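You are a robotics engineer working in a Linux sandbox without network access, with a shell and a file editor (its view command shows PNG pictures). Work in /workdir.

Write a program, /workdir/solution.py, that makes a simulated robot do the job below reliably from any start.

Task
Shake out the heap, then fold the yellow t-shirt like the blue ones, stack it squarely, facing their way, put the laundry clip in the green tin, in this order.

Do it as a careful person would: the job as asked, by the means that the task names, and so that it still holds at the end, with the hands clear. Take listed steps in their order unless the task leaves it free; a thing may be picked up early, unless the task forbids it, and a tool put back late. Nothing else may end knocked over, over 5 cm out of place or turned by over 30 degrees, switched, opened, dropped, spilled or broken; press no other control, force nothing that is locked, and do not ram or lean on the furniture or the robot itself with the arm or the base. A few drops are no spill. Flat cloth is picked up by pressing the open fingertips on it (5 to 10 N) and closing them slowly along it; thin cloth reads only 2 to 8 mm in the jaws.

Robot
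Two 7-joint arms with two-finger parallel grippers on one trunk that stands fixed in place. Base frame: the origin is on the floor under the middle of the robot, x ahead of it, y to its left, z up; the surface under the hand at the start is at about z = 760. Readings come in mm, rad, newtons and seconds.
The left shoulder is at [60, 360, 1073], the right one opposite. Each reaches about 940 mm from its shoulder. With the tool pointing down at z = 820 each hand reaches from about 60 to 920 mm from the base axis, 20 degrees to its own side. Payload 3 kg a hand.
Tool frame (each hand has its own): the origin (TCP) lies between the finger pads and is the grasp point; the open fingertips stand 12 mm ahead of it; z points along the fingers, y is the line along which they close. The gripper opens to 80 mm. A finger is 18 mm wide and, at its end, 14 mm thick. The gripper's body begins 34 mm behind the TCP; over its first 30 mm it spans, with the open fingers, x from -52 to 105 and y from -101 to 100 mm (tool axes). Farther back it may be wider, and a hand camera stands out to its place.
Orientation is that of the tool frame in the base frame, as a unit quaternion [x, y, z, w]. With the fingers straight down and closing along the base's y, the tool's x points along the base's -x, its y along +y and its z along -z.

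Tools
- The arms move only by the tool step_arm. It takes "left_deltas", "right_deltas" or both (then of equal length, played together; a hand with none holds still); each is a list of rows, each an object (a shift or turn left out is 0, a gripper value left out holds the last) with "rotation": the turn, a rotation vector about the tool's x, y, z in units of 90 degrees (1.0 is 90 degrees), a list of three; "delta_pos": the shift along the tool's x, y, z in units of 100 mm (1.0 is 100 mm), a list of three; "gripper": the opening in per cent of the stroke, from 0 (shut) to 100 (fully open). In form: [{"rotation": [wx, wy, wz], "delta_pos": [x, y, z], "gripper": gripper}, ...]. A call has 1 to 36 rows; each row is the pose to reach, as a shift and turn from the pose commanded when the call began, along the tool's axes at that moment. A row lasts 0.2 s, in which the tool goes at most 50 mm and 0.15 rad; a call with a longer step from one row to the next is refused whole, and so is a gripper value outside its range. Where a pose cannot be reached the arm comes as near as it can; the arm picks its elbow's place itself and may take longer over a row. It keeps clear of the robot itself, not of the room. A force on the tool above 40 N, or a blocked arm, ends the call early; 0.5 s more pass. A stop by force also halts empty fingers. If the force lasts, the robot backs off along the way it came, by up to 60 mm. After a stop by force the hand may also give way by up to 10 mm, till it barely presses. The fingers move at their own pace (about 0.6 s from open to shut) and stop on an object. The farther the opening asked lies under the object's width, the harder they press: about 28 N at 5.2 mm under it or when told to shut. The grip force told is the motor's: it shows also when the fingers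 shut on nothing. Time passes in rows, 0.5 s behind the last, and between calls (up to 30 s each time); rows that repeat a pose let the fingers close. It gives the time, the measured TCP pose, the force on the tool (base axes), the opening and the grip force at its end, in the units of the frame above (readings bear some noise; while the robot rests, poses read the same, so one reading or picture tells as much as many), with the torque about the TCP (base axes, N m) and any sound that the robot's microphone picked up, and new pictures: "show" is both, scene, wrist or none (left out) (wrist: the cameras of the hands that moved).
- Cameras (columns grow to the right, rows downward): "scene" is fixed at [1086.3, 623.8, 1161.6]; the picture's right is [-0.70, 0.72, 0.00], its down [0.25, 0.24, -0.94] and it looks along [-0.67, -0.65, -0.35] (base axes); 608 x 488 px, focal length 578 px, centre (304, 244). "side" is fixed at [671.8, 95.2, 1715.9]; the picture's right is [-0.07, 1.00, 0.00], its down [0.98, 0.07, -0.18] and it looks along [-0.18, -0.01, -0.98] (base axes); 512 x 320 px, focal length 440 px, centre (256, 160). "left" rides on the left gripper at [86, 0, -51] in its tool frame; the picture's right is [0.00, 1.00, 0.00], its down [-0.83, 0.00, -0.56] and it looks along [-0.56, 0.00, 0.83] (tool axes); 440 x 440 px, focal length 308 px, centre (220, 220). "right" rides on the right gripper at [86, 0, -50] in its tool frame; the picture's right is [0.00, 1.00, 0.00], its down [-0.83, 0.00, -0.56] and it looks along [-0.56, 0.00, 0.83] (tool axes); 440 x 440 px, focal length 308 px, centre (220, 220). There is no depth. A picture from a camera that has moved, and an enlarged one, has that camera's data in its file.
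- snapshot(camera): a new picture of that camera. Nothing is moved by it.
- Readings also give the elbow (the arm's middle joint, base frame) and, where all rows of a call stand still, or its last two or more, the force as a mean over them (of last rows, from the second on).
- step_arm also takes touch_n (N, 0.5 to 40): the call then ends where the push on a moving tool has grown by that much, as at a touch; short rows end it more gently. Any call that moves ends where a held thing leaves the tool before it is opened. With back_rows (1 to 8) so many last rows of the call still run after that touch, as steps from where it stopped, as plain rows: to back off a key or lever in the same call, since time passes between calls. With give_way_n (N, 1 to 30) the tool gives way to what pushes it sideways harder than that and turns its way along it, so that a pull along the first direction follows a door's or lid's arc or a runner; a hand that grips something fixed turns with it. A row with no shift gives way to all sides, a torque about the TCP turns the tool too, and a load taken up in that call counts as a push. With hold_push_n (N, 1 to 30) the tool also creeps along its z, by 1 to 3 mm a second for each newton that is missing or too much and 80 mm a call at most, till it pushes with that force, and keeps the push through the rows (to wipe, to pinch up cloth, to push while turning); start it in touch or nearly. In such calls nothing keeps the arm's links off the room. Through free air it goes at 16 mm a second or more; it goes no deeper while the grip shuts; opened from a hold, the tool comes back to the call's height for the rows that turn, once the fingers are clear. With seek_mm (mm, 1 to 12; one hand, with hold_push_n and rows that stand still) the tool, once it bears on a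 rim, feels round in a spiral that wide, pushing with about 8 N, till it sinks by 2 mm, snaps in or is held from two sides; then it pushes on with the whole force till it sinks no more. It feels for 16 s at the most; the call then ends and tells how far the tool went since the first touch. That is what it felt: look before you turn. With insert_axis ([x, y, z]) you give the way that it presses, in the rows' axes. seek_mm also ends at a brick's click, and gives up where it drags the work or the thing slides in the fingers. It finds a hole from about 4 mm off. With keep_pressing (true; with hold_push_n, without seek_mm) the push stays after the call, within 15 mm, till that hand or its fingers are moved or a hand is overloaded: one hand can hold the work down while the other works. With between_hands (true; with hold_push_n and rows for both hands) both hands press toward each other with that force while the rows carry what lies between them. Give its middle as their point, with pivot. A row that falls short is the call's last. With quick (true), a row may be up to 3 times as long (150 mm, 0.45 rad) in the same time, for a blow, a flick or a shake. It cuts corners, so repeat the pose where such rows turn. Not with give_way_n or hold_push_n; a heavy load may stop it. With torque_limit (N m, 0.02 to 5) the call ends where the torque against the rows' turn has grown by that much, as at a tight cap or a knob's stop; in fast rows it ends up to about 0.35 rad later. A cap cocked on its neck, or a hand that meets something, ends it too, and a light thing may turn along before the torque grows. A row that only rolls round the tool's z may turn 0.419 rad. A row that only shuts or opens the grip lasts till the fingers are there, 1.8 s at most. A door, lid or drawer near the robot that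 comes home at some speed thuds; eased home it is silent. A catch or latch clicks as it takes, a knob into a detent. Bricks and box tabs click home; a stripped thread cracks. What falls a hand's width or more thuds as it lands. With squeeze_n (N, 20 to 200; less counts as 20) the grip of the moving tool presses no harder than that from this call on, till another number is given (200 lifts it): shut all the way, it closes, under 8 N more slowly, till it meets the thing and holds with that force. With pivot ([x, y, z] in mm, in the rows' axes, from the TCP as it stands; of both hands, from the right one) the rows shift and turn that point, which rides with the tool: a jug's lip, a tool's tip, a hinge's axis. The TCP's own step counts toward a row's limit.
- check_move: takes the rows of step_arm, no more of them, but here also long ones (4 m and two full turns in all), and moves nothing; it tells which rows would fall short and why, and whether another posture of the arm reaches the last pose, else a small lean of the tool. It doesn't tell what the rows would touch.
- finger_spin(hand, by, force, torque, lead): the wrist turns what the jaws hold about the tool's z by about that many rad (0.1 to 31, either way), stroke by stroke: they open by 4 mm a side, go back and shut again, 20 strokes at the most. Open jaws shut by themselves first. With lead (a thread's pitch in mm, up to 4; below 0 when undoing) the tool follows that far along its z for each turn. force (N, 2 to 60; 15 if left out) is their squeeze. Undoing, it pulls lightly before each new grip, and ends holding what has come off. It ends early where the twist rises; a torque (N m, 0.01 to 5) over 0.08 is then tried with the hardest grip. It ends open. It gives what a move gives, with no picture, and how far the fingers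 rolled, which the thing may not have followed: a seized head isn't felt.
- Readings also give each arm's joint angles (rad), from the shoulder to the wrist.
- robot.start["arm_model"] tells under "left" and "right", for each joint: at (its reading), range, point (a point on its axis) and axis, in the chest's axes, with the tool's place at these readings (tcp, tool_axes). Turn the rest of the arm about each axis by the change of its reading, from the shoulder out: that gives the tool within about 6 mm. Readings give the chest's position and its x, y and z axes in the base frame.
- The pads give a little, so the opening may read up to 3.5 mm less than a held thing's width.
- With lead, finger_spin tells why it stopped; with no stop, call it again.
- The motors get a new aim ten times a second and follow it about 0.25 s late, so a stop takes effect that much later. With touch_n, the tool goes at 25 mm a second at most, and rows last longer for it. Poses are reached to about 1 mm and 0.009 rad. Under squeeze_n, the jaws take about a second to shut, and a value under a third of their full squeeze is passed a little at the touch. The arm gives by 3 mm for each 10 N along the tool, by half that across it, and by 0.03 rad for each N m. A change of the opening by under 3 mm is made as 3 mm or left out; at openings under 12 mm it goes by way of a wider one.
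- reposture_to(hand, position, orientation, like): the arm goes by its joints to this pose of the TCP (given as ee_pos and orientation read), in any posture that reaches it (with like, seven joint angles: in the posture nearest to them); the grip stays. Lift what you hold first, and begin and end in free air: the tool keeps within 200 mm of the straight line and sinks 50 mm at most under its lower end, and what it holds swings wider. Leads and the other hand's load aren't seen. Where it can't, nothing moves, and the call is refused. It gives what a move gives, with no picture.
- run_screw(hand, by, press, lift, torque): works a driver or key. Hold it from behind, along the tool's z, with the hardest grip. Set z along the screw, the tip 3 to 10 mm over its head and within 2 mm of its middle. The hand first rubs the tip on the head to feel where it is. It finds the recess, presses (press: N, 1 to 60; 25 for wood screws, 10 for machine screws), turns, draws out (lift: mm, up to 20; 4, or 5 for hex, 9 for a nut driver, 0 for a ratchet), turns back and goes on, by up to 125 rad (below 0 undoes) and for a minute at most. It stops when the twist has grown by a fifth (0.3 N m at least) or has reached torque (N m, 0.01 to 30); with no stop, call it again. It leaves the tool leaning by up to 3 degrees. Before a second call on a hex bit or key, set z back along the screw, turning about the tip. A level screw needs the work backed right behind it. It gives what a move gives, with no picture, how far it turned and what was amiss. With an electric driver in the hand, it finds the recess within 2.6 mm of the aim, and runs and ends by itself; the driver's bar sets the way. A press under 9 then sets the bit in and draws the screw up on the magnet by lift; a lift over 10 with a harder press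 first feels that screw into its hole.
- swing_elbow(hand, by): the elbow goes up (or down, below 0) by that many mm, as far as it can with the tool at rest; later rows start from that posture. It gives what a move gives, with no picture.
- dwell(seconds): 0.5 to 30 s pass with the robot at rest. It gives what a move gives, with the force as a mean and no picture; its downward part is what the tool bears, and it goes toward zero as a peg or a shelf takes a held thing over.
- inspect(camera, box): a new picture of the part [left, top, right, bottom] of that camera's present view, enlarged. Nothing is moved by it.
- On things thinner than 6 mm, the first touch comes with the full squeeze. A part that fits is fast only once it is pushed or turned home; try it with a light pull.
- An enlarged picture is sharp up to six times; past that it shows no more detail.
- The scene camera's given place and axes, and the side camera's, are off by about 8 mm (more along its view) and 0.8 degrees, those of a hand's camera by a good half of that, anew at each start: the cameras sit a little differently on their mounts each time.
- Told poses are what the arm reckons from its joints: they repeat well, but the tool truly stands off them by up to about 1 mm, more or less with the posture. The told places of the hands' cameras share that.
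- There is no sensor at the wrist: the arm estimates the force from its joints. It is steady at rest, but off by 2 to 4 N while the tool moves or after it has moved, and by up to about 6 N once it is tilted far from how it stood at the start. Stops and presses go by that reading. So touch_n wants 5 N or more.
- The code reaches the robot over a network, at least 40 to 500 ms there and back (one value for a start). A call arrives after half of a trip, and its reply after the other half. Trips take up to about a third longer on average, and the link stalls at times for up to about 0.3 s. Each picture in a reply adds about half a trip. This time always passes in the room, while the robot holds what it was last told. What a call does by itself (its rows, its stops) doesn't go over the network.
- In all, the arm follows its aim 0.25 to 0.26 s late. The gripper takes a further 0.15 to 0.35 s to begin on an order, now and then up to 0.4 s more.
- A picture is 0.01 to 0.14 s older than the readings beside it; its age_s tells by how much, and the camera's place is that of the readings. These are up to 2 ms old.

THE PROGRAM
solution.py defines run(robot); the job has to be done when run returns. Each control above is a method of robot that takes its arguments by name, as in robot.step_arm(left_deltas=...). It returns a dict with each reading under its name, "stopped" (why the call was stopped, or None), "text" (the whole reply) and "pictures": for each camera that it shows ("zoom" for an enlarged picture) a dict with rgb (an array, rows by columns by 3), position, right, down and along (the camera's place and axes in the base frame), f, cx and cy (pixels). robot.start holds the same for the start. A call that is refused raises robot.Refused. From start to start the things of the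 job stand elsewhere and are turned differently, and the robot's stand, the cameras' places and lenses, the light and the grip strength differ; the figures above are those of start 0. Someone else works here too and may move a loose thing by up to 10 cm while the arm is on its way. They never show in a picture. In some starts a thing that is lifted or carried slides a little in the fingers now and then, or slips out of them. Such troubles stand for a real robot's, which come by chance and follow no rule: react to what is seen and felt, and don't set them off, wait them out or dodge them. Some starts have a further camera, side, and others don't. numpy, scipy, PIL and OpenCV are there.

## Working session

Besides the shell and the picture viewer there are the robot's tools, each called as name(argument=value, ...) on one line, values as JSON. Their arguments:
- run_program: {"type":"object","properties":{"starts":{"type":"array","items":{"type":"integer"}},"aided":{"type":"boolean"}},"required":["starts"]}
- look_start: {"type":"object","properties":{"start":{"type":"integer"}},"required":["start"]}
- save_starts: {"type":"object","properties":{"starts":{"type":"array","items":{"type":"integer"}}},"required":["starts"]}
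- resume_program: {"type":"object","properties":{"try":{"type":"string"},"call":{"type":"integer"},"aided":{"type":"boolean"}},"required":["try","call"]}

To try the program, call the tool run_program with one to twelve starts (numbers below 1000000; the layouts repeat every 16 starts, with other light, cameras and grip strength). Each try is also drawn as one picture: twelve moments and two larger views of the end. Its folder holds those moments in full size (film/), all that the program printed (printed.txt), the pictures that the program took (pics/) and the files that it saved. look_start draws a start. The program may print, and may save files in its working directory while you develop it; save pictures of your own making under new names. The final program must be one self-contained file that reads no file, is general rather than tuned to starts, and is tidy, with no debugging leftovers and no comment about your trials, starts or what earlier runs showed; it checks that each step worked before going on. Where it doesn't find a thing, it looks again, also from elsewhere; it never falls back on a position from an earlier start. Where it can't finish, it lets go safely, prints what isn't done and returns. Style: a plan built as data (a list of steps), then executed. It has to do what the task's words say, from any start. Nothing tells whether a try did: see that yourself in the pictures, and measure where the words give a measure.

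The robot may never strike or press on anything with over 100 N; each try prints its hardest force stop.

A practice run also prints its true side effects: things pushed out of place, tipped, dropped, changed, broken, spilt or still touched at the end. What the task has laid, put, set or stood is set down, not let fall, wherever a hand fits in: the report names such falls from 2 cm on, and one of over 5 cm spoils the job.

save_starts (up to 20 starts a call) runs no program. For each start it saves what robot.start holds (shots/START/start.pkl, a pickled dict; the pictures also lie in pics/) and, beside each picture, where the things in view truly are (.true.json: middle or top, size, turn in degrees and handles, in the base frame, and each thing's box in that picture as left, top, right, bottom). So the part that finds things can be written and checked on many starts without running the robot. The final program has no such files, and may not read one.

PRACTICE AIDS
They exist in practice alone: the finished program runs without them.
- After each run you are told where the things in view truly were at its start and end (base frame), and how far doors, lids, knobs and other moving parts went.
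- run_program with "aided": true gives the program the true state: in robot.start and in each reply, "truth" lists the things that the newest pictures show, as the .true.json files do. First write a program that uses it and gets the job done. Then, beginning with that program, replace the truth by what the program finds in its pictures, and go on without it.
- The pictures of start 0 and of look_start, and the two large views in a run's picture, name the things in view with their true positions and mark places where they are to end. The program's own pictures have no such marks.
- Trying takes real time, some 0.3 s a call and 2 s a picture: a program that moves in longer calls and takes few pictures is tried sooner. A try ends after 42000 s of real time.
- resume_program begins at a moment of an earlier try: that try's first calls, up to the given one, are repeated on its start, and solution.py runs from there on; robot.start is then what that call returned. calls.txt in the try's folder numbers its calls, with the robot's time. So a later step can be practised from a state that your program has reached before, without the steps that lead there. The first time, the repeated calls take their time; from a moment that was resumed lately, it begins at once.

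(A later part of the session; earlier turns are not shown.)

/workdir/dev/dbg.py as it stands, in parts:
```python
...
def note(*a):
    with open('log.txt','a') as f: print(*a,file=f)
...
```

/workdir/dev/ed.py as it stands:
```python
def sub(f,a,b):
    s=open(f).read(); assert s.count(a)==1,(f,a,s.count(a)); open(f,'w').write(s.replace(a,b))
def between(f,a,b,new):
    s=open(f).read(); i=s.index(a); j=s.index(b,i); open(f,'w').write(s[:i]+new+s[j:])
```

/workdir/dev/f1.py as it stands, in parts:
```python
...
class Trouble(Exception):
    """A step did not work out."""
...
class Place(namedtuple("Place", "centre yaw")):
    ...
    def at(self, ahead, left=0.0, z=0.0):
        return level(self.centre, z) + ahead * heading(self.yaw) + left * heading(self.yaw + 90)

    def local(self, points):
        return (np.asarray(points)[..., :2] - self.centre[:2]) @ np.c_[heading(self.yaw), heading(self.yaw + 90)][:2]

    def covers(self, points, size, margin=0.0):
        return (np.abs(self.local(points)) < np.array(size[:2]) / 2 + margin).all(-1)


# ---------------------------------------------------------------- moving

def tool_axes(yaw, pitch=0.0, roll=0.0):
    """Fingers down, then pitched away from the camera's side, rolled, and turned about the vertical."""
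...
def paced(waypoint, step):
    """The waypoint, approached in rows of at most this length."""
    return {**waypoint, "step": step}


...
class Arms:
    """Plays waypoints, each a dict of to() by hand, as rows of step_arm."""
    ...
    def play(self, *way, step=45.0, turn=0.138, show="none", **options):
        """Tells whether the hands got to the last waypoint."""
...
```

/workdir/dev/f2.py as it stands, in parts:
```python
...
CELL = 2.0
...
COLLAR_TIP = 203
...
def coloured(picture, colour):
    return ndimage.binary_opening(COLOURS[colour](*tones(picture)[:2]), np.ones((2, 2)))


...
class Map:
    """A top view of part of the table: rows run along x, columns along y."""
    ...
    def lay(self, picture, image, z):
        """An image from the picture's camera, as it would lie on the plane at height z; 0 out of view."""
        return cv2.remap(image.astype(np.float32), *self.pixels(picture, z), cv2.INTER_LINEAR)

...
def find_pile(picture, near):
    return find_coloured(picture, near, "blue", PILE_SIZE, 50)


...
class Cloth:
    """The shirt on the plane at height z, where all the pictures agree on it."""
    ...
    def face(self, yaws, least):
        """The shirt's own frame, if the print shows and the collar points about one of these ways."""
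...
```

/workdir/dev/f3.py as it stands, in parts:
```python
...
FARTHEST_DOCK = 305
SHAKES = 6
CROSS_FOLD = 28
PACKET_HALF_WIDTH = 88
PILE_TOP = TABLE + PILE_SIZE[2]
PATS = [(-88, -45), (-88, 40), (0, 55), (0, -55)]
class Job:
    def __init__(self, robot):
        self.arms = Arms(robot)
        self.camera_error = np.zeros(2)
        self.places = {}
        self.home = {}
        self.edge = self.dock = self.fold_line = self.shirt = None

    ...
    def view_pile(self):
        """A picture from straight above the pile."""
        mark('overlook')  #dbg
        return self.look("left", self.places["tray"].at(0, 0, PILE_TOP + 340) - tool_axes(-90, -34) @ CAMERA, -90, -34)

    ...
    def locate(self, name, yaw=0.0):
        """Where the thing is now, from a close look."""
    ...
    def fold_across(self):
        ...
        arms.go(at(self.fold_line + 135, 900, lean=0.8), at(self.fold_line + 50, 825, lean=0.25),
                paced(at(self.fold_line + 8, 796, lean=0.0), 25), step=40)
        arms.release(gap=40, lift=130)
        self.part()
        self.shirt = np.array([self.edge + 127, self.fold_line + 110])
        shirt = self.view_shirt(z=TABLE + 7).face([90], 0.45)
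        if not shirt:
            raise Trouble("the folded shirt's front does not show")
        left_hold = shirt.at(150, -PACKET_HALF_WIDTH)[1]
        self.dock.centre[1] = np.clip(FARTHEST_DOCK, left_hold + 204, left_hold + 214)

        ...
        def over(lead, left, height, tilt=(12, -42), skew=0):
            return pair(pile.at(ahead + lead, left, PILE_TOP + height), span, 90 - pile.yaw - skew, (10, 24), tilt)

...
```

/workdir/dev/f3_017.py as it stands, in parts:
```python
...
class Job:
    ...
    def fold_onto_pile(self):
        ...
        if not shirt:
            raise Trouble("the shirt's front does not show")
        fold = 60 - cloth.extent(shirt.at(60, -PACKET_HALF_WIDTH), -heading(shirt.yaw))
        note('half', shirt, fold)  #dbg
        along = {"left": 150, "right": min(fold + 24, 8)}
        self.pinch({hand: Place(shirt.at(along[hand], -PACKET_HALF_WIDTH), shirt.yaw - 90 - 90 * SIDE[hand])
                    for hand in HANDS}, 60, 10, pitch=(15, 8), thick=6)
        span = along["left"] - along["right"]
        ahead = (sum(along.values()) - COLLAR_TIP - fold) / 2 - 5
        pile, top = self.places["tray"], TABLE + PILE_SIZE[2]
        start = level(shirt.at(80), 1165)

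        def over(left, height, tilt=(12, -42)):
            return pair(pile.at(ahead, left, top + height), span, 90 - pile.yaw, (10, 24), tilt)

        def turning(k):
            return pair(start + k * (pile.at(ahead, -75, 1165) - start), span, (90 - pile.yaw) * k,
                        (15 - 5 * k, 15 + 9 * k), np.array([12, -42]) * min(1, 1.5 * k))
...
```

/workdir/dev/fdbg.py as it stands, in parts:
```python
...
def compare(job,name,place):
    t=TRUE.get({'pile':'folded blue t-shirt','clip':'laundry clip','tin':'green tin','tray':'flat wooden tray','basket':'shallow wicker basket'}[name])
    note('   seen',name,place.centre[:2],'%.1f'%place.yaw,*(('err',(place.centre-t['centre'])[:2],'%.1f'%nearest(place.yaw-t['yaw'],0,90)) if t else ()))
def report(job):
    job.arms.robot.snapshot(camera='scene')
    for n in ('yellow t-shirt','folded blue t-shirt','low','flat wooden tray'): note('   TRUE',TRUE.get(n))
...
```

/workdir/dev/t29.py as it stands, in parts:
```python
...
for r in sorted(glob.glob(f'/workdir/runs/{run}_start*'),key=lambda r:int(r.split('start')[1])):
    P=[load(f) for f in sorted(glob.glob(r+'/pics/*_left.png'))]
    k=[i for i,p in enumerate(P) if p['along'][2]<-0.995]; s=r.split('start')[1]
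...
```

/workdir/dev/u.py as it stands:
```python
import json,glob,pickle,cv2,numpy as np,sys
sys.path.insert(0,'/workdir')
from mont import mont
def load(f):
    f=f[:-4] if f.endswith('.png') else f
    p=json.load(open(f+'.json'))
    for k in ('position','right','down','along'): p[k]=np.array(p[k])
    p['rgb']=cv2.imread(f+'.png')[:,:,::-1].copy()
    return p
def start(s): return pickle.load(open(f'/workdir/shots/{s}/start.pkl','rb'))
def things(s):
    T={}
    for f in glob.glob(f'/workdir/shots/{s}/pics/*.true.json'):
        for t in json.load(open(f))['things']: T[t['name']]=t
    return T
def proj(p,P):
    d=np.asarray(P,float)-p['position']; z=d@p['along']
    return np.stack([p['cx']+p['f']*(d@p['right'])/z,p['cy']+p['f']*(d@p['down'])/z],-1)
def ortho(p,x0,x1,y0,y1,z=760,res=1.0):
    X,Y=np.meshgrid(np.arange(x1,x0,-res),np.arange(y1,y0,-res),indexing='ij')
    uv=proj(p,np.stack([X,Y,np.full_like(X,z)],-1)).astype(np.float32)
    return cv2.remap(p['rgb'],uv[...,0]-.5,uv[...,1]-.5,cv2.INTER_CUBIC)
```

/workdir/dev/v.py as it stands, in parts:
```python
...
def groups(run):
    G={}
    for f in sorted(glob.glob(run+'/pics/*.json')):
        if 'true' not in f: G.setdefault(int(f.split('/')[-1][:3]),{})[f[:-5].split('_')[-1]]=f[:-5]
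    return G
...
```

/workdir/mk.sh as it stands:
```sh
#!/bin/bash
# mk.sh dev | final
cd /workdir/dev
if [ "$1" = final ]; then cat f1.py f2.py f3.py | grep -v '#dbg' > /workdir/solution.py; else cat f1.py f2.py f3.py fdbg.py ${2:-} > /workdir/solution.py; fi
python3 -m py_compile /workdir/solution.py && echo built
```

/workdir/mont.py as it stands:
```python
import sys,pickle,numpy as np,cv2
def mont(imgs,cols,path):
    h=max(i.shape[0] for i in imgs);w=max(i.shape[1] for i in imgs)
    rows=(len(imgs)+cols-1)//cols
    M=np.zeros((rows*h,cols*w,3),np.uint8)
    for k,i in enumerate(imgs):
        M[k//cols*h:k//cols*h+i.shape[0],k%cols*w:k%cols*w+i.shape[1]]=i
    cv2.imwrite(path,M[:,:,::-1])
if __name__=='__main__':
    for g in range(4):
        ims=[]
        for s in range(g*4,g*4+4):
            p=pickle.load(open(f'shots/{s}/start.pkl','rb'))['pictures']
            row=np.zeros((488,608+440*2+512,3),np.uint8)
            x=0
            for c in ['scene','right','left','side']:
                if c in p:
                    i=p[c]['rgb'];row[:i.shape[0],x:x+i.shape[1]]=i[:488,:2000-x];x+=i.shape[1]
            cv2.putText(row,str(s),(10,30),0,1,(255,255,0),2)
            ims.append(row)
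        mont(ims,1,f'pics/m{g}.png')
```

View /workdir/pics/a.png

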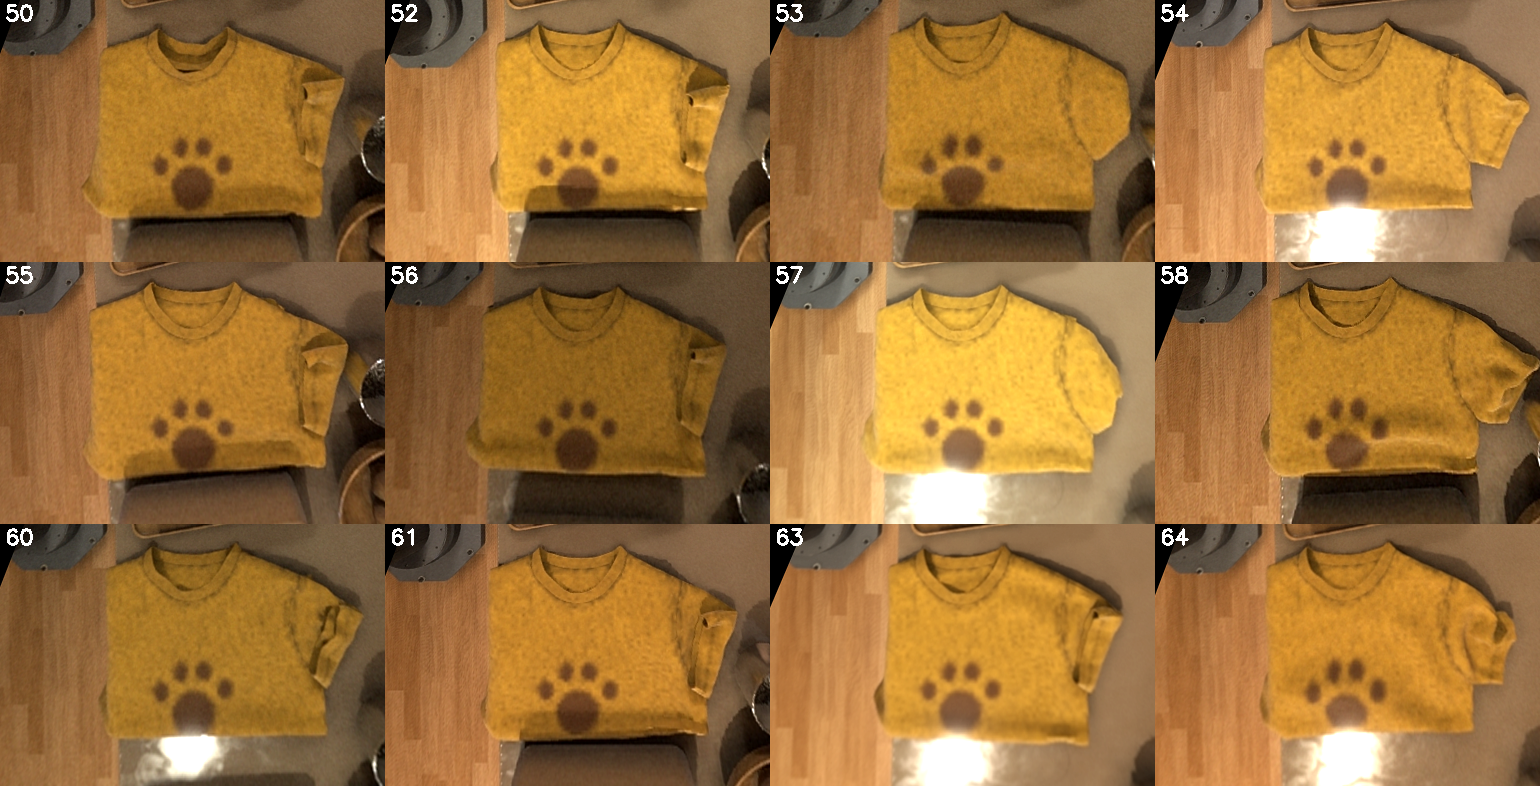

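```bash
cd /workdir/dev && cat > t30.py <<'E'
from u import *
ims=[]
for s,f1,f2 in ((50,'08_181s','09_216s'),(55,'08_176s','09_206s'),(56,'08_165s','09_187s'),(58,'08_178s','09_213s')):
    r=f'/workdir/runs/026_start{s}'
    P=[load(f) for f in sorted(glob.glob(r+'/pics/*_left.png'))]
    k=[i for i,p in enumerate(P) if p['along'][2]<-0.995]
    for i in (k[-3],k[-2]):
        im=np.clip(P[i]['rgb']*1.25,0,255).astype(np.uint8); im=cv2.resize(im[80:360,80:360],(380,380),interpolation=cv2.INTER_CUBIC); cv2.putText(im,str(s),(5,20),0,.7,(255,255,255),2); ims.append(im)
    for f in (f1,f2):
        im=cv2.imread(f'{r}/film/{f}.png')[:,:,::-1]; h,w=im.shape[:2]; im=np.clip(im[:,(w-h)//2:(w+h)//2]*1.3,0,255).astype(np.uint8); ims.append(cv2.resize(im,(380,380)))
mont(ims,4,'/workdir/pics/a.png')
E
python3 t30.py
```

```text
(no output)
```

View /workdir/pics/a.png

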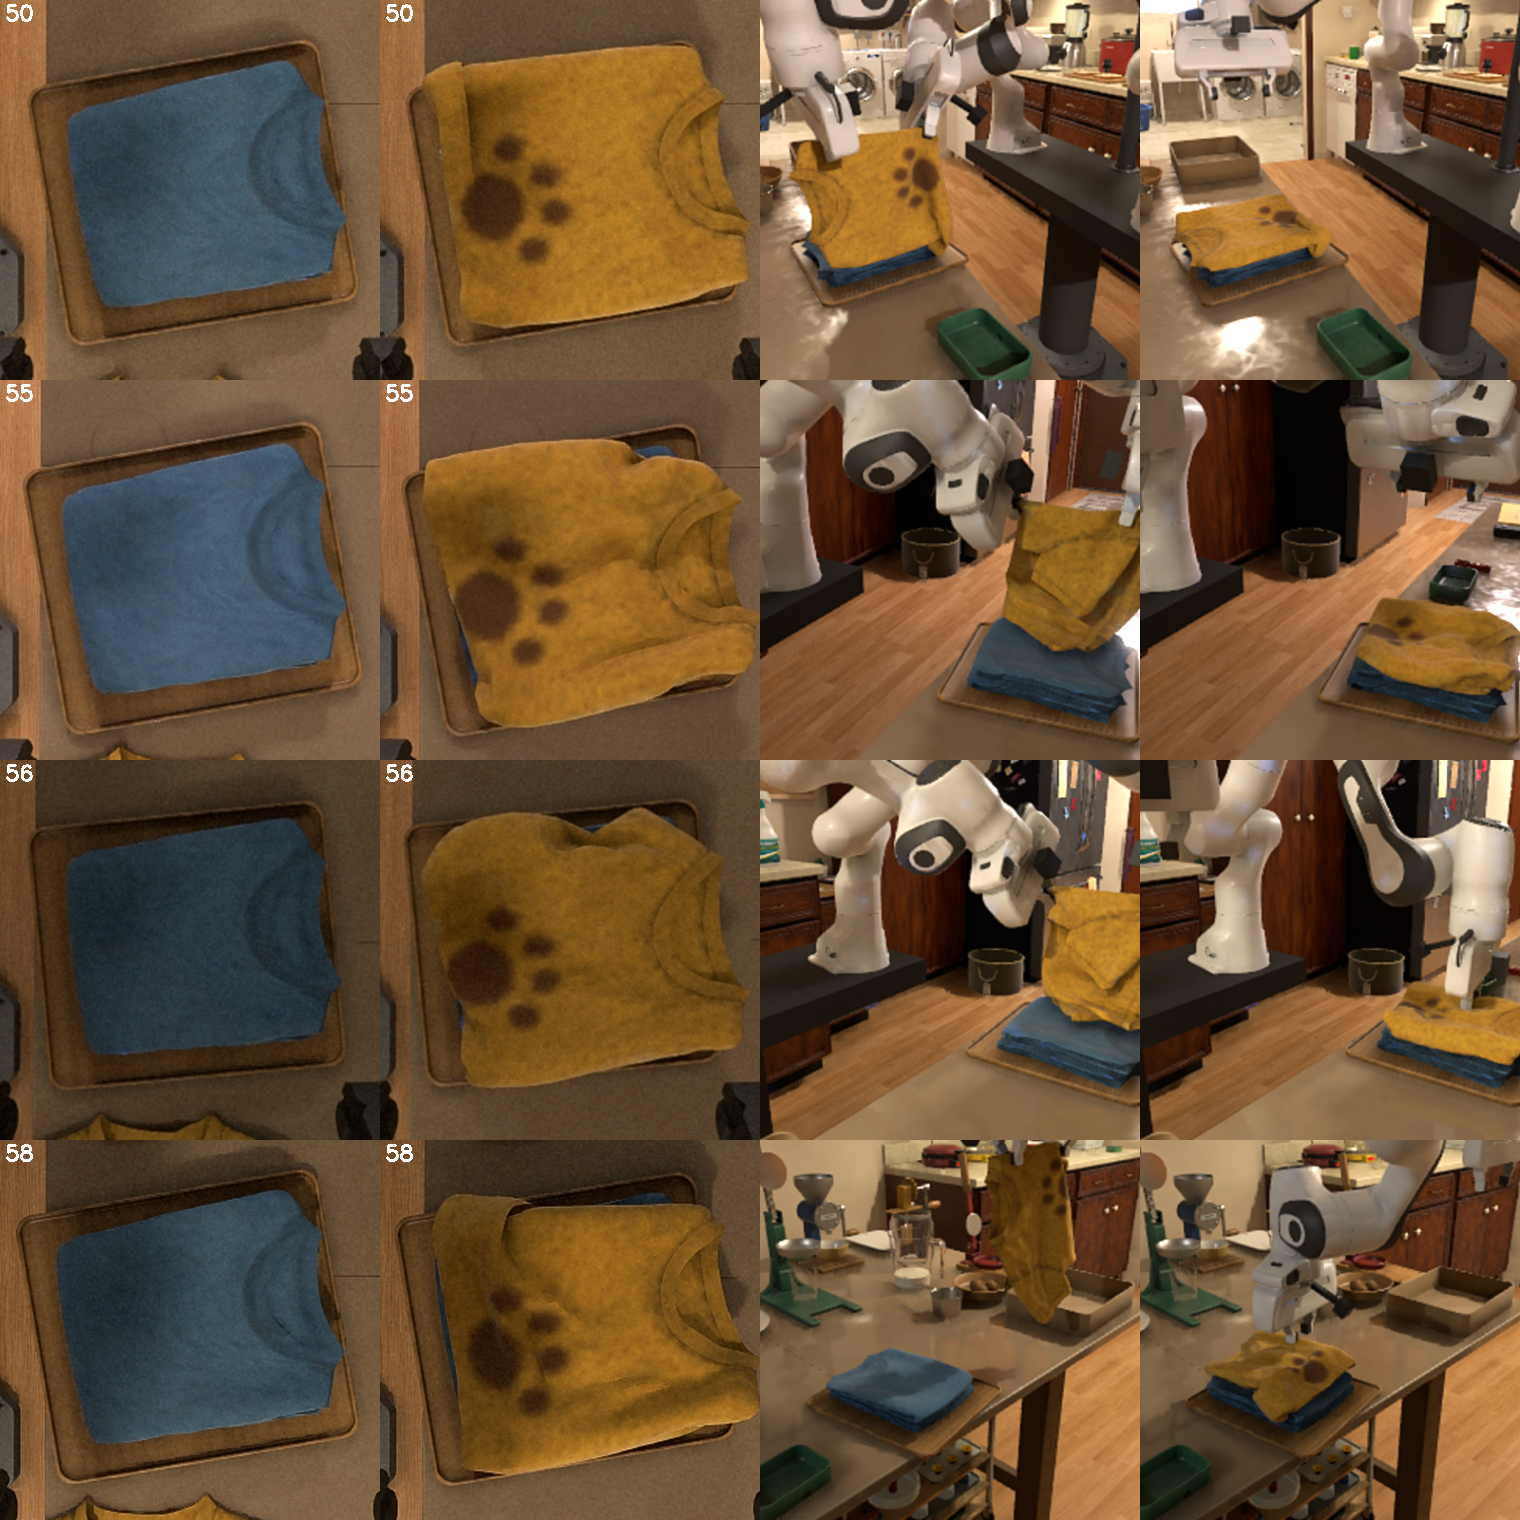

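```bash
cd /workdir/dev && cat > t31.py <<'E'
import sys,re,ast,glob,numpy as np
for run in sys.argv[1:]:
  for r in sorted(glob.glob(f'/workdir/runs/{run}_start*'),key=lambda r:int(r.split('start')[1])):
    L=open(r+'/log.txt').read().split('\n'); s=r.split('start')[1]
    for i,l in enumerate(L):
        m=re.match(r'half Place\(centre=array\(\[ *([-\d.]+) *, *([-\d.]+).*yaw=([-\d.]+)\) ([-\d.]+)',l)
        if not m: continue
        x,y,a,fold=map(float,m.groups()); a=np.radians(a); R=np.array([[np.cos(a),-np.sin(a)],[np.sin(a),np.cos(a)]])
        def get(tag):
            j=next((j for j in range(i,len(L)) if L[j].startswith(tag)),None)
            if j is None: return None
            m=re.match(r'.*L (\[.*?\]) (\S+) .* R (\[.*?\]) (\S+)',L[j]); o=re.match(r'\s+own (\[\[.*\]\]) neck (\[.*?\])',L[j+1])
            if not o: return None
            return np.array(eval(m.group(1))),float(m.group(2)),np.array(eval(m.group(3))),float(m.group(4)),np.array(eval(o.group(1))+[eval(o.group(2))])
        o=get('over'); p=get('pinched'); t=get('turned')
        if not(o and p and t): continue
        H=(o[4][:2,:2]-[x,y])@R; k=np.argsort(-H[:,1]); H=H[k]
        al=[((p[j][:2]-[x,y])@R)[0] for j in(0,2)]
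        u=(t[0]-t[2])[:2]; u=u/np.linalg.norm(u); v=np.array([-u[1],u[0]])
        hang=[( (t[4][j,:2]-t[0][:2])@u+al[0],(t[4][j,:2]-t[0][:2])@v,t[0][2]-t[4][j,2]) for j in list(k)+[2,3]]
        hang[2:]=sorted(hang[2:],key=lambda h:-h[2])
        j=next((j for j in range(i,len(L)) if L[j].startswith('   TRUE')),None); fin=''
        if j:
            Y,B=ast.literal_eval(L[j][8:]),ast.literal_eval(L[j+1][8:]); b=np.radians(B['yaw']+90); Q=np.array([[np.cos(b),-np.sin(b)],[np.sin(b),np.cos(b)]])
            fin=' '.join('(%d,%d)'%tuple(c) for c in (np.array(Y['corners'])[:,:2]-B['centre'][:2])@Q)
        print(run,s,'fold %d holds %d %d'%(fold,*al),'hem',' '.join('(%d,%d)'%tuple(h) for h in H),'grip',p[1],p[3],'| hang',' '.join('(%d,%d,%d)'%h for h in hang),'|',fin)
E
python3 t31.py 023 024 025
```

```text
023 0 fold -30 holds 148 -3 hem (141,98) (161,-157) grip 7.0 7.0 | hang (140,-25,234) (172,-3,67) (77,10,315) (121,-19,132) | (101,78) (-107,110) (-106,-85) (100,-91)
023 1 fold -28 holds 148 -4 hem (161,81) (144,-118) grip 7.1 6.6 | hang (139,-12,253) (146,-4,30) (78,33,313) (108,-26,137) | (84,102) (-117,108) (-110,-78) (80,-95)
023 2 fold -28 holds 148 -3 hem (168,102) (147,-119) grip 8.2 7.0 | hang (155,-9,249) (150,-6,27) (81,24,314) (115,-30,132) | (80,92) (-108,109) (-111,-84) (91,-107)
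023 3 fold -34 holds 148 -9 hem (171,93) (140,-114) grip 7.4 7.6 | hang (159,-14,246) (140,-3,29) (76,41,310) (112,-27,132) | (95,85) (-105,100) (-106,-86) (98,-104)
023 5 fold -36 holds 149 -11 hem (175,102) (145,-105) grip 6.7 6.3 | hang (159,-26,239) (147,-7,26) (85,12,313) (107,-19,137) | (94,98) (-102,110) (-104,-88) (100,-93)
023 7 fold -36 holds 149 -11 hem (171,83) (147,-125) grip 7.6 6.6 | hang (148,0,249) (149,0,47) (71,47,312) (108,-37,129) | (95,81) (-118,98) (-96,-87) (91,-88)
023 8 fold -26 holds 148 -1 hem (171,79) (145,-122) grip 7.0 6.7 | hang (168,-16,242) (157,-8,49) (87,12,314) (115,-21,138) | (58,98) (-108,107) (-111,-87) (91,-85)
023 8 fold -28 holds 147 -4 hem (177,88) (137,-147) grip 8.2 7.0 | hang (158,-5,249) (138,-9,53) (78,37,310) (101,-40,131) | (58,98) (-108,107) (-111,-87) (91,-85)
023 10 fold -32 holds 148 -7 hem (167,99) (182,-164) grip 7.5 6.8 | hang (140,-14,245) (182,-15,68) (73,25,315) (117,-31,131) | (87,100) (-123,107) (-93,-86) (105,-88)
023 11 fold -24 holds 148 1 hem (172,102) (186,-150) grip 6.5 6.2 | hang (162,-11,253) (184,-17,63) (91,26,322) (115,-18,133) | (95,99) (-105,114) (-96,-82) (95,-85)
023 12 fold -34 holds 148 -8 hem (158,76) (150,-163) grip 7.4 8.2 | hang (142,-10,237) (161,-5,69) (78,31,315) (112,-37,132) | (85,103) (-130,96) (-106,-87) (108,-84)
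023 13 fold -30 holds 151 -5 hem (176,98) (157,-122) grip 6.7 7.6 | hang (157,-28,249) (183,-9,52) (89,13,314) (114,-27,141) | (86,103) (-116,98) (-96,-82) (103,-93)
023 14 fold -42 holds 148 -18 hem (174,90) (121,-124) grip 7.4 8.0 | hang (151,-10,238) (136,-8,79) (73,38,319) (101,-33,135) | (100,97) (-108,114) (-116,-83) (96,-96)
024 19 fold -38 holds 147 -7 hem (152,99) (134,-102) grip 8.9 6.5 | hang (121,-15,260) (127,-2,16) (71,12,317) (110,-20,133) | (85,95) (-122,98) (-101,-95) (108,-90)
024 22 fold -44 holds 148 -18 hem (175,83) (143,-176) grip 6.9 5.0 | hang (160,-32,226) (144,-9,80) (120,19,307) (104,-30,137) | (125,57) (-61,118) (-110,-85) (108,-103)
024 25 fold -42 holds 148 -17 hem (165,73) (118,-126) grip 6.6 6.5 | hang (144,-29,237) (120,-2,46) (77,35,311) (109,-21,132) | (112,69) (-81,113) (-104,-88) (103,-86)
024 26 fold -48 holds 148 -19 hem (150,85) (141,-171) grip 6.4 7.1 | hang (124,-29,235) (140,-9,80) (67,13,317) (113,-49,128) | (92,99) (-101,102) (-111,-83) (101,-91)
024 26 fold -30 holds 149 -5 hem (140,73) (155,-140) grip 7.1 6.4 | hang (127,-24,250) (157,-12,60) (86,1,316) (107,-39,129) | (92,99) (-101,102) (-111,-83) (101,-91)
024 27 fold -38 holds 147 -12 hem (152,114) (126,-121) grip 7.1 7.4 | hang (123,-17,247) (125,-1,28) (69,12,317) (123,-24,135) | (96,94) (-125,99) (-107,-88) (105,-98)
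024 28 fold -44 holds 147 -19 hem (136,78) (146,-158) grip 6.2 5.1 | hang (118,-1,250) (146,-10,69) (81,38,316) (107,-40,135) | (110,94) (-120,93) (-102,-86) (117,-86)
024 29 fold -42 holds 148 -11 hem (146,109) (133,-118) grip 6.9 6.6 | hang (127,-10,250) (131,-1,31) (77,42,316) (127,-39,131) | (100,95) (-109,100) (-104,-83) (109,-84)
024 30 fold -34 holds 148 -9 hem (163,88) (135,-127) grip 7.7 5.0 | hang (148,-14,250) (140,-10,52) (75,30,311) (110,-16,138) | (95,71) (-107,91) (-106,-83) (95,-100)
024 31 fold -32 holds 149 -7 hem (155,91) (156,-163) grip 7.3 7.2 | hang (129,-7,248) (157,-4,69) (75,36,313) (121,-34,132) | (100,83) (-107,111) (-111,-83) (102,-97)
024 32 fold -36 holds 148 -10 hem (129,71) (123,-123) grip 6.6 5.0 | hang (107,-31,254) (140,-12,53) (78,13,318) (111,-18,134) | (101,88) (-107,101) (-114,-76) (100,-99)
024 36 fold -30 holds 147 -6 hem (158,109) (177,-137) grip 6.5 6.4 | hang (137,6,258) (172,-14,59) (87,33,309) (106,-33,139) | (-371,-101) (-429,-512) (-355,-502) (-315,-126)
024 36 fold -34 holds 149 -8 hem (151,96) (160,-129) grip 7.0 6.2 | hang (146,11,253) (169,-13,46) (89,42,312) (111,-35,138) | (-371,-101) (-429,-512) (-355,-502) (-315,-126)
025 17 fold -40 holds 148 -17 hem (134,68) (146,-157) grip 7.0 7.4 | hang (123,-23,248) (148,-16,62) (80,32,313) (116,-21,138) | (105,78) (-114,88) (-115,-80) (99,-93)
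025 19 fold -46 holds 148 -12 hem (155,94) (145,-153) grip 8.2 7.4 | hang (130,-6,244) (142,-6,62) (80,30,314) (107,-17,139) | (100,96) (-110,108) (-103,-83) (114,-88)
025 25 fold -30 holds 147 -7 hem (160,97) (124,-108) grip 8.2 6.3 | hang (138,-17,251) (123,-6,25) (81,30,314) (115,-40,127) | (79,99) (-103,111) (-107,-79) (93,-94)
025 26 fold -42 holds 149 -13 hem (155,80) (151,-167) grip 6.4 7.6 | hang (129,-17,236) (148,-13,70) (69,32,314) (114,-36,128) | (120,53) (-108,103) (-112,-83) (107,-89)
025 27 fold -30 holds 149 -6 hem (163,117) (147,-131) grip 6.8 7.1 | hang (137,-11,251) (154,0,51) (85,36,311) (103,-19,134) | (104,69) (-108,104) (-108,-79) (103,-90)
025 28 fold -26 holds 148 -3 hem (152,100) (134,-149) grip 6.6 4.0 | hang (134,-24,231) (137,0,64) (88,23,313) (133,-33,115) | (109,78) (-110,97) (-105,-80) (112,-96)
025 29 fold -48 holds 147 -7 hem (142,108) (123,-128) grip 6.3 6.3 | hang (131,-36,227) (135,5,65) (71,17,316) (117,-21,134) | (107,94) (-113,100) (-95,-88) (107,-98)
025 29 fold -30 holds 150 -3 hem (157,97) (175,-160) grip 6.3 6.6 | hang (140,-14,248) (172,-12,68) (83,12,318) (126,-47,131) | (107,94) (-113,100) (-95,-88) (107,-98)
025 30 fold -34 holds 149 -10 hem (175,82) (140,-126) grip 7.2 7.0 | hang (164,-3,239) (143,1,46) (87,35,313) (105,-25,138) | (85,100) (-110,101) (-98,-88) (101,-94)
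025 30 fold -42 holds 147 -20 hem (146,51) (136,-172) grip 5.0 6.1 | hang (134,-39,224) (135,-8,91) (78,8,314) (115,-31,141) | (113,68) (-98,109) (-110,-85) (114,-88)
025 31 fold -38 holds 149 -14 hem (152,82) (131,-171) grip 7.3 7.4 | hang (124,-23,237) (137,-12,80) (66,18,317) (119,-31,134) | (99,76) (-118,100) (-108,-82) (89,-92)
025 32 fold -36 holds 148 -13 hem (156,83) (153,-164) grip 7.0 6.1 | hang (149,-22,236) (157,-5,69) (83,15,318) (117,-38,134) | (120,60) (-97,100) (-109,-81) (105,-93)
025 36 fold -40 holds 148 -5 hem (165,106) (147,-137) grip 7.8 7.7 | hang (149,-5,241) (155,-3,52) (80,33,311) (112,-29,134) | (96,95) (-102,106) (-104,-81) (98,-89)
```

```bash
cd /workdir/dev && cp f1.py f1_026.py && cp f2.py f2_026.py && cp f3.py f3_026.py && grep -h '^paw' ../runs/023_start*/log.txt | awk '{print $NF}' | sort -n | head -12 | tr '\n' ' '; echo; cat > t32.py <<'E'
from u import *
G={}; exec(open('/workdir/dev/final_026.py').read(),G)
run=sys.argv[1]
for r in sorted(glob.glob(f'/workdir/runs/{run}_start*'),key=lambda r:int(r.split('start')[1])):
    P=[load(f) for f in sorted(glob.glob(r+'/pics/*_left.png'))]
    k=[i for i,p in enumerate(P) if p['along'][2]<-0.995]; s=r.split('start')[1]
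    if len(k)<3: continue
    pile=G['find_pile'](P[k[-3]],P[k[-3]]['position']); out=''
    for i in k[-2:]:
        c=G['Cloth']([P[i]],pile.centre,828,553); lo,hi=np.percentile(pile.local(c.points),[.5,99.5],axis=0)
        out+=' %s %s size %s fill %.3f |'%(lo.round(),hi.round(),(hi-lo).round(),len(c.points)*4/np.prod(hi-lo))
    print(s,out)
E
python3 t32.py 026; sed -n '/def fold_onto_pile/,/def clear_pile/p' f3.py
```

```text
0.7 0.8 0.8 0.8 0.81 0.82 0.82 0.83 0.83 0.84 0.84 0.85 
50  [-106.  -95.] [107. 104.] size [212. 198.] fill 0.972 | [-105.  -97.] [106. 103.] size [211. 200.] fill 0.977 |
52  [-110. -106.] [114. 105.] size [224. 211.] fill 0.961 | [-109. -110.] [113. 105.] size [222. 214.] fill 0.967 |
53  [-110. -102.] [120. 103.] size [230. 205.] fill 0.970 | [-110. -107.] [117. 102.] size [227. 210.] fill 0.981 |
54  [-99. -93.] [106.  94.] size [205. 188.] fill 0.929 | [-99. -97.] [107.  94.] size [205. 191.] fill 0.933 |
55  [-104. -102.] [117. 102.] size [221. 204.] fill 0.872 | [-102. -105.] [116. 105.] size [217. 209.] fill 0.886 |
56  [-108. -103.] [112.  92.] size [220. 195.] fill 0.895 | [-106. -106.] [111.  92.] size [217. 198.] fill 0.896 |
57  [-101. -105.] [113. 101.] size [213. 206.] fill 0.926 | [-100. -107.] [113. 100.] size [213. 207.] fill 0.929 |
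58  [-101. -102.] [120. 101.] size [221. 203.] fill 0.905 | [-100. -104.] [117. 102.] size [217. 206.] fill 0.917 |
60  [-106.  -98.] [112. 100.] size [218. 198.] fill 0.961 | [-105.  -98.] [111. 100.] size [215. 198.] fill 0.970 |
61  [-108. -105.] [110.  98.] size [218. 204.] fill 0.956 | [-109. -107.] [109.  99.] size [218. 205.] fill 0.962 |
63  [-109.  -99.] [112. 100.] size [221. 199.] fill 0.982 | [-108. -100.] [111. 100.] size [219. 200.] fill 0.982 |
64  [-106.  -98.] [108.  99.] size [214. 196.] fill 0.960 | [-104.  -99.] [107.  99.] size [211. 198.] fill 0.971 |
    def fold_onto_pile(self):
        """Lifts the shirt by a ridge along one side of the collar, and lays it to and fro on the pile."""
        pile = self.places["pile"] = find_pile(self.view_pile(), self.places["tray"].centre) or self.places["tray"]
        compare(self, 'pile', pile)  #dbg
        arms, cloth = self.arms, self.view_shirt(z=TABLE + 7)
        shirt = cloth.face([90], 0.45)
        if not shirt:
            raise Trouble("the shirt's front does not show")
        fold = 60 - cloth.extent(shirt.at(60, -PACKET_HALF_WIDTH), -heading(shirt.yaw))
        note('half', shirt, fold)  #dbg
        along = {"left": 150, "right": min(fold + 22, 8)}
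        along["right"] += self.crowding(shirt.at(along["right"], -PACKET_HALF_WIDTH), shirt.yaw)
        self.pinch({hand: Place(shirt.at(along[hand], -PACKET_HALF_WIDTH), shirt.yaw - 90 - 90 * SIDE[hand])
                    for hand in HANDS}, 60, 10, pitch=(15, 8), feel=10)
        span = along["left"] - along["right"]
        ahead = (sum(along.values()) - COLLAR_TIP - fold) / 2
        start = level(shirt.at(80), 1165)

        def over(lead, left, height, tilt=(12, -42), skew=0):
            return pair(pile.at(ahead + lead, left, PILE_TOP + height), span, 90 - pile.yaw - skew, (10, 24), tilt)

        def turning(k):
            return pair(start + k * (pile.at(ahead, -50, 1165) - start), span, (90 - pile.yaw) * k,
                        (15 - 5 * k, 15 + 9 * k), np.array([12, -42]) * min(1, 1.5 * k))

        mark('hang')  #dbg
        arms.go(arms.shifted(40 * Z), turning(0))
        self.shake((0, 0, -40), 1)
        mark('turned!')  #dbg
        arms.go(*[turning(k) for k in (0.25, 0.5, 0.75, 1)], PAUSE, step=35)
        self.check_hold()
        mark('apex!')  #dbg
        if not arms.play(over(11, -23, 320), over(11, 52, 235), over(11, 75, 190), step=30) and arms.now["stopped"]:
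            raise Trouble(arms.now["stopped"])
        mark('laid!')  #dbg
        arms.go(over(2, -51, 60, (5, -35), 3), paced(over(0, -69, 28, (0, -30), 3), 15), step=30)
        mark('released!')  #dbg
        arms.go({hand: to(grip=30) for hand in HANDS},
                paced(over(0, -85, 50, (0, -30), 3), 14), over(0, -103, 130, (0, -30), 3))
        self.part()
        self.shirt = pile.centre[:2]
        self.check_stack()

    def check_stack(self):
        """The shirt has to lie on the pile edge to edge, with its front up and its collar over theirs."""
        pile = self.places["pile"]
        cloth = Cloth([self.view_pile()], pile.centre, PILE_TOP + 22, self.edge)
        low, high = np.percentile(pile.local(cloth.points), [0.5, 99.5], axis=0)
        shirt = cloth.face([pile.yaw], 0.4)
        note('stack', low, high, shirt and (pile.local(shirt.at(100)), round(shirt.yaw - pile.yaw)))  #dbg
        report(self)  #dbg
        flush = np.abs(np.array([-low, high]) - np.array(PILE_SIZE[:2]) / 2).max() < 25
        if not (flush and shirt and abs(shirt.yaw - pile.yaw) < 15 and abs(pile.local(shirt.at(100))[1]) < 28):
            raise Trouble("the shirt does not lie squarely on the pile")

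    def pat_stack(self):
        """Presses the folds of the stacked shirt flat with the fingertips."""
        pile = self.places["pile"]

        def at(spot, height):
            return {"left": to(pile.at(*spot, PILE_TOP + height), pile.yaw, 0, 0, 30)}

        for spot in PATS:
            self.arms.fly(at(spot, 100), paced(at(spot, 62), 20))
            self.arms.play(at(spot, 25), step=10, touch_n=12)
            self.arms.go(at(spot, 95))
        self.check_stack()

    def clear_pile(self):
```

```bash
cd /workdir/dev && cmp f3.py f3_026.py && cat > e27.py <<'E'
from ed import *
f='f3.py'
sub(f,'CROSS_FOLD = 28\nPACKET_HALF_WIDTH = 88\n','CROSS_FOLD = 21\nPACKET_HALF_WIDTH = 79\nCOLLAR_HOLD = 144\n')
sub(f,'left_hold = shirt.at(150, -PACKET_HALF_WIDTH)[1]','left_hold = shirt.at(COLLAR_HOLD, -PACKET_HALF_WIDTH)[1]')
sub(f,'np.clip(FARTHEST_DOCK, left_hold + 204, left_hold + 214)','np.clip(FARTHEST_DOCK, left_hold + 208, left_hold + 218)')
sub(f,'along = {"left": 150, "right": min(fold + 22, 8)}','along = {"left": COLLAR_HOLD, "right": min(fold + 20, 0)}')
sub(f,'ahead = (sum(along.values()) - COLLAR_TIP - fold) / 2\n','ahead = (sum(along.values()) - COLLAR_TIP - fold) / 2 - 5\n')
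sub(f,'pile.at(ahead, -50, 1165)','pile.at(ahead, -80, 1165)')
sub(f,'if not arms.play(over(11, -23, 320), over(11, 52, 235), over(11, 75, 190), step=30) and arms.now["stopped"]:',
      'if not arms.play(over(11, -55, 311), over(11, 20, 226), over(11, 61, 163), step=30) and arms.now["stopped"]:')
sub(f,'over(2, -51, 60, (5, -35), 3), paced(over(0, -69, 28, (0, -30), 3), 15)','over(2, -42, 60, (5, -35), 3), paced(over(0, -58, 28, (0, -30), 3), 15)')
sub(f,'paced(over(0, -85, 50, (0, -30), 3), 14), over(0, -103, 130, (0, -30), 3))','paced(over(0, -74, 50, (0, -30), 3), 14), over(0, -92, 130, (0, -30), 3))')
sub(f,'''        pile = self.places["pile"] = find_pile(self.view_pile(), self.places["tray"].centre) or self.places["tray"]
        compare(self, 'pile', pile)  #dbg
''','''        pile = self.measure_pile()
        compare(self, 'pile', pile)  #dbg
''')
sub(f,'''    def fold_onto_pile(self):''','''    def measure_pile(self):
        """Notes where the pile's edges are; if it does not show from above, it is looked for from the side."""
        picture = self.view_pile()
        pile = find_pile(picture, self.places["tray"].centre)
        if not pile:
            pile = self.locate("pile")
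            picture = self.picture("left")
        area = Map(pile.centre, 160, 160)
        self.pile_edges = pile.bounds(area.xy[area.lay(picture, coloured(picture, "blue"), PILE_TOP - 11) > 0.5])
        self.places["pile"] = pile
        return pile

    def fold_onto_pile(self):''')
sub(f,'self.edge = self.dock = self.fold_line = self.shirt = None','self.edge = self.dock = self.fold_line = self.shirt = self.pile_edges = None')
between(f,'''        """The shirt has to lie on the pile edge to edge''','''    def pat_stack''','''        """The shirt has to be as large as the pile and square, with its front up and its collar over theirs."""
        pile = self.places["pile"]
        cloth = Cloth([self.view_pile()], pile.centre, PILE_TOP + 16, self.edge)
        edges = pile.bounds(cloth.points)
        off = edges - self.pile_edges
        flush = max(np.abs(off).max(), np.abs(off[1] - off[0]).max()) < 25
        square = len(cloth.points) * CELL ** 2 > 0.9 * np.prod(edges[1] - edges[0])
        shirt = cloth.face([pile.yaw], 0.4)
        facing = shirt and abs(shirt.yaw - pile.yaw) < 15 and abs(pile.local(shirt.at(100))[1]) < 25
        note('stack', off.ravel(), 'size', edges[1]-edges[0], off[1]-off[0], 'fill %.3f' % (len(cloth.points)*4/np.prod(edges[1]-edges[0])), shirt and (pile.local(shirt.at(100)), round(shirt.yaw - pile.yaw)))  #dbg
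        report(self)  #dbg
        if not (flush and square and facing):
            raise Trouble("the shirt does not lie squarely on the pile")

''')
sub('f1.py','''        return (np.abs(self.local(points)) < np.array(size[:2]) / 2 + margin).all(-1)
''','''        return (np.abs(self.local(points)) < np.array(size[:2]) / 2 + margin).all(-1)

    def bounds(self, points):
        """The least and the greatest local coordinates of the points, but for the odd stray one."""
        return np.percentile(self.local(points), [0.5, 99.5], axis=0)
''')
E
python3 e27.py && cat > x6.py <<'E'

class Enough(BaseException): pass
_cs=Job.check_stack; CNT=[0]
def check_stack(self):
    try: _cs(self)
    except Trouble as t: note('TROUBLE ignored',t)
    CNT[0]+=1
    if CNT[0]==2: raise Enough()
Job.check_stack=check_stack
_pl=Arms.play
def play_capped(self,*a,**k):
    if self.now['time']>380: raise Enough()
    if not TAG[0]:
        f=sys._getframe(1)
        while f.f_code.co_name in('go','fly','release','take_pictures'): f=f.f_back
        TAG[0]='.'+f.f_code.co_name
    return _pl(self,*a,**k)
Arms.play=play_capped
_run=run
def run(robot):
    try: _run(robot)
    except Enough: print('cut short')
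E
cd .. && ./mk.sh dev && cd dev && python3 fake2.py 1 4 10 2>&1 | grep -v 'tray \[\|finger pile' | tail -20; cd .. && ./mk.sh dev x6.py
```

```text
built
  HIT slide the pile back left body pile [623. 303. 788.] by -2
1 calls 222 time 434
4 calls 131 time 250
  HIT fold the shirt onto the pile left cam pile [730. 106. 793.] by 3
10 calls 129 time 246
built
```

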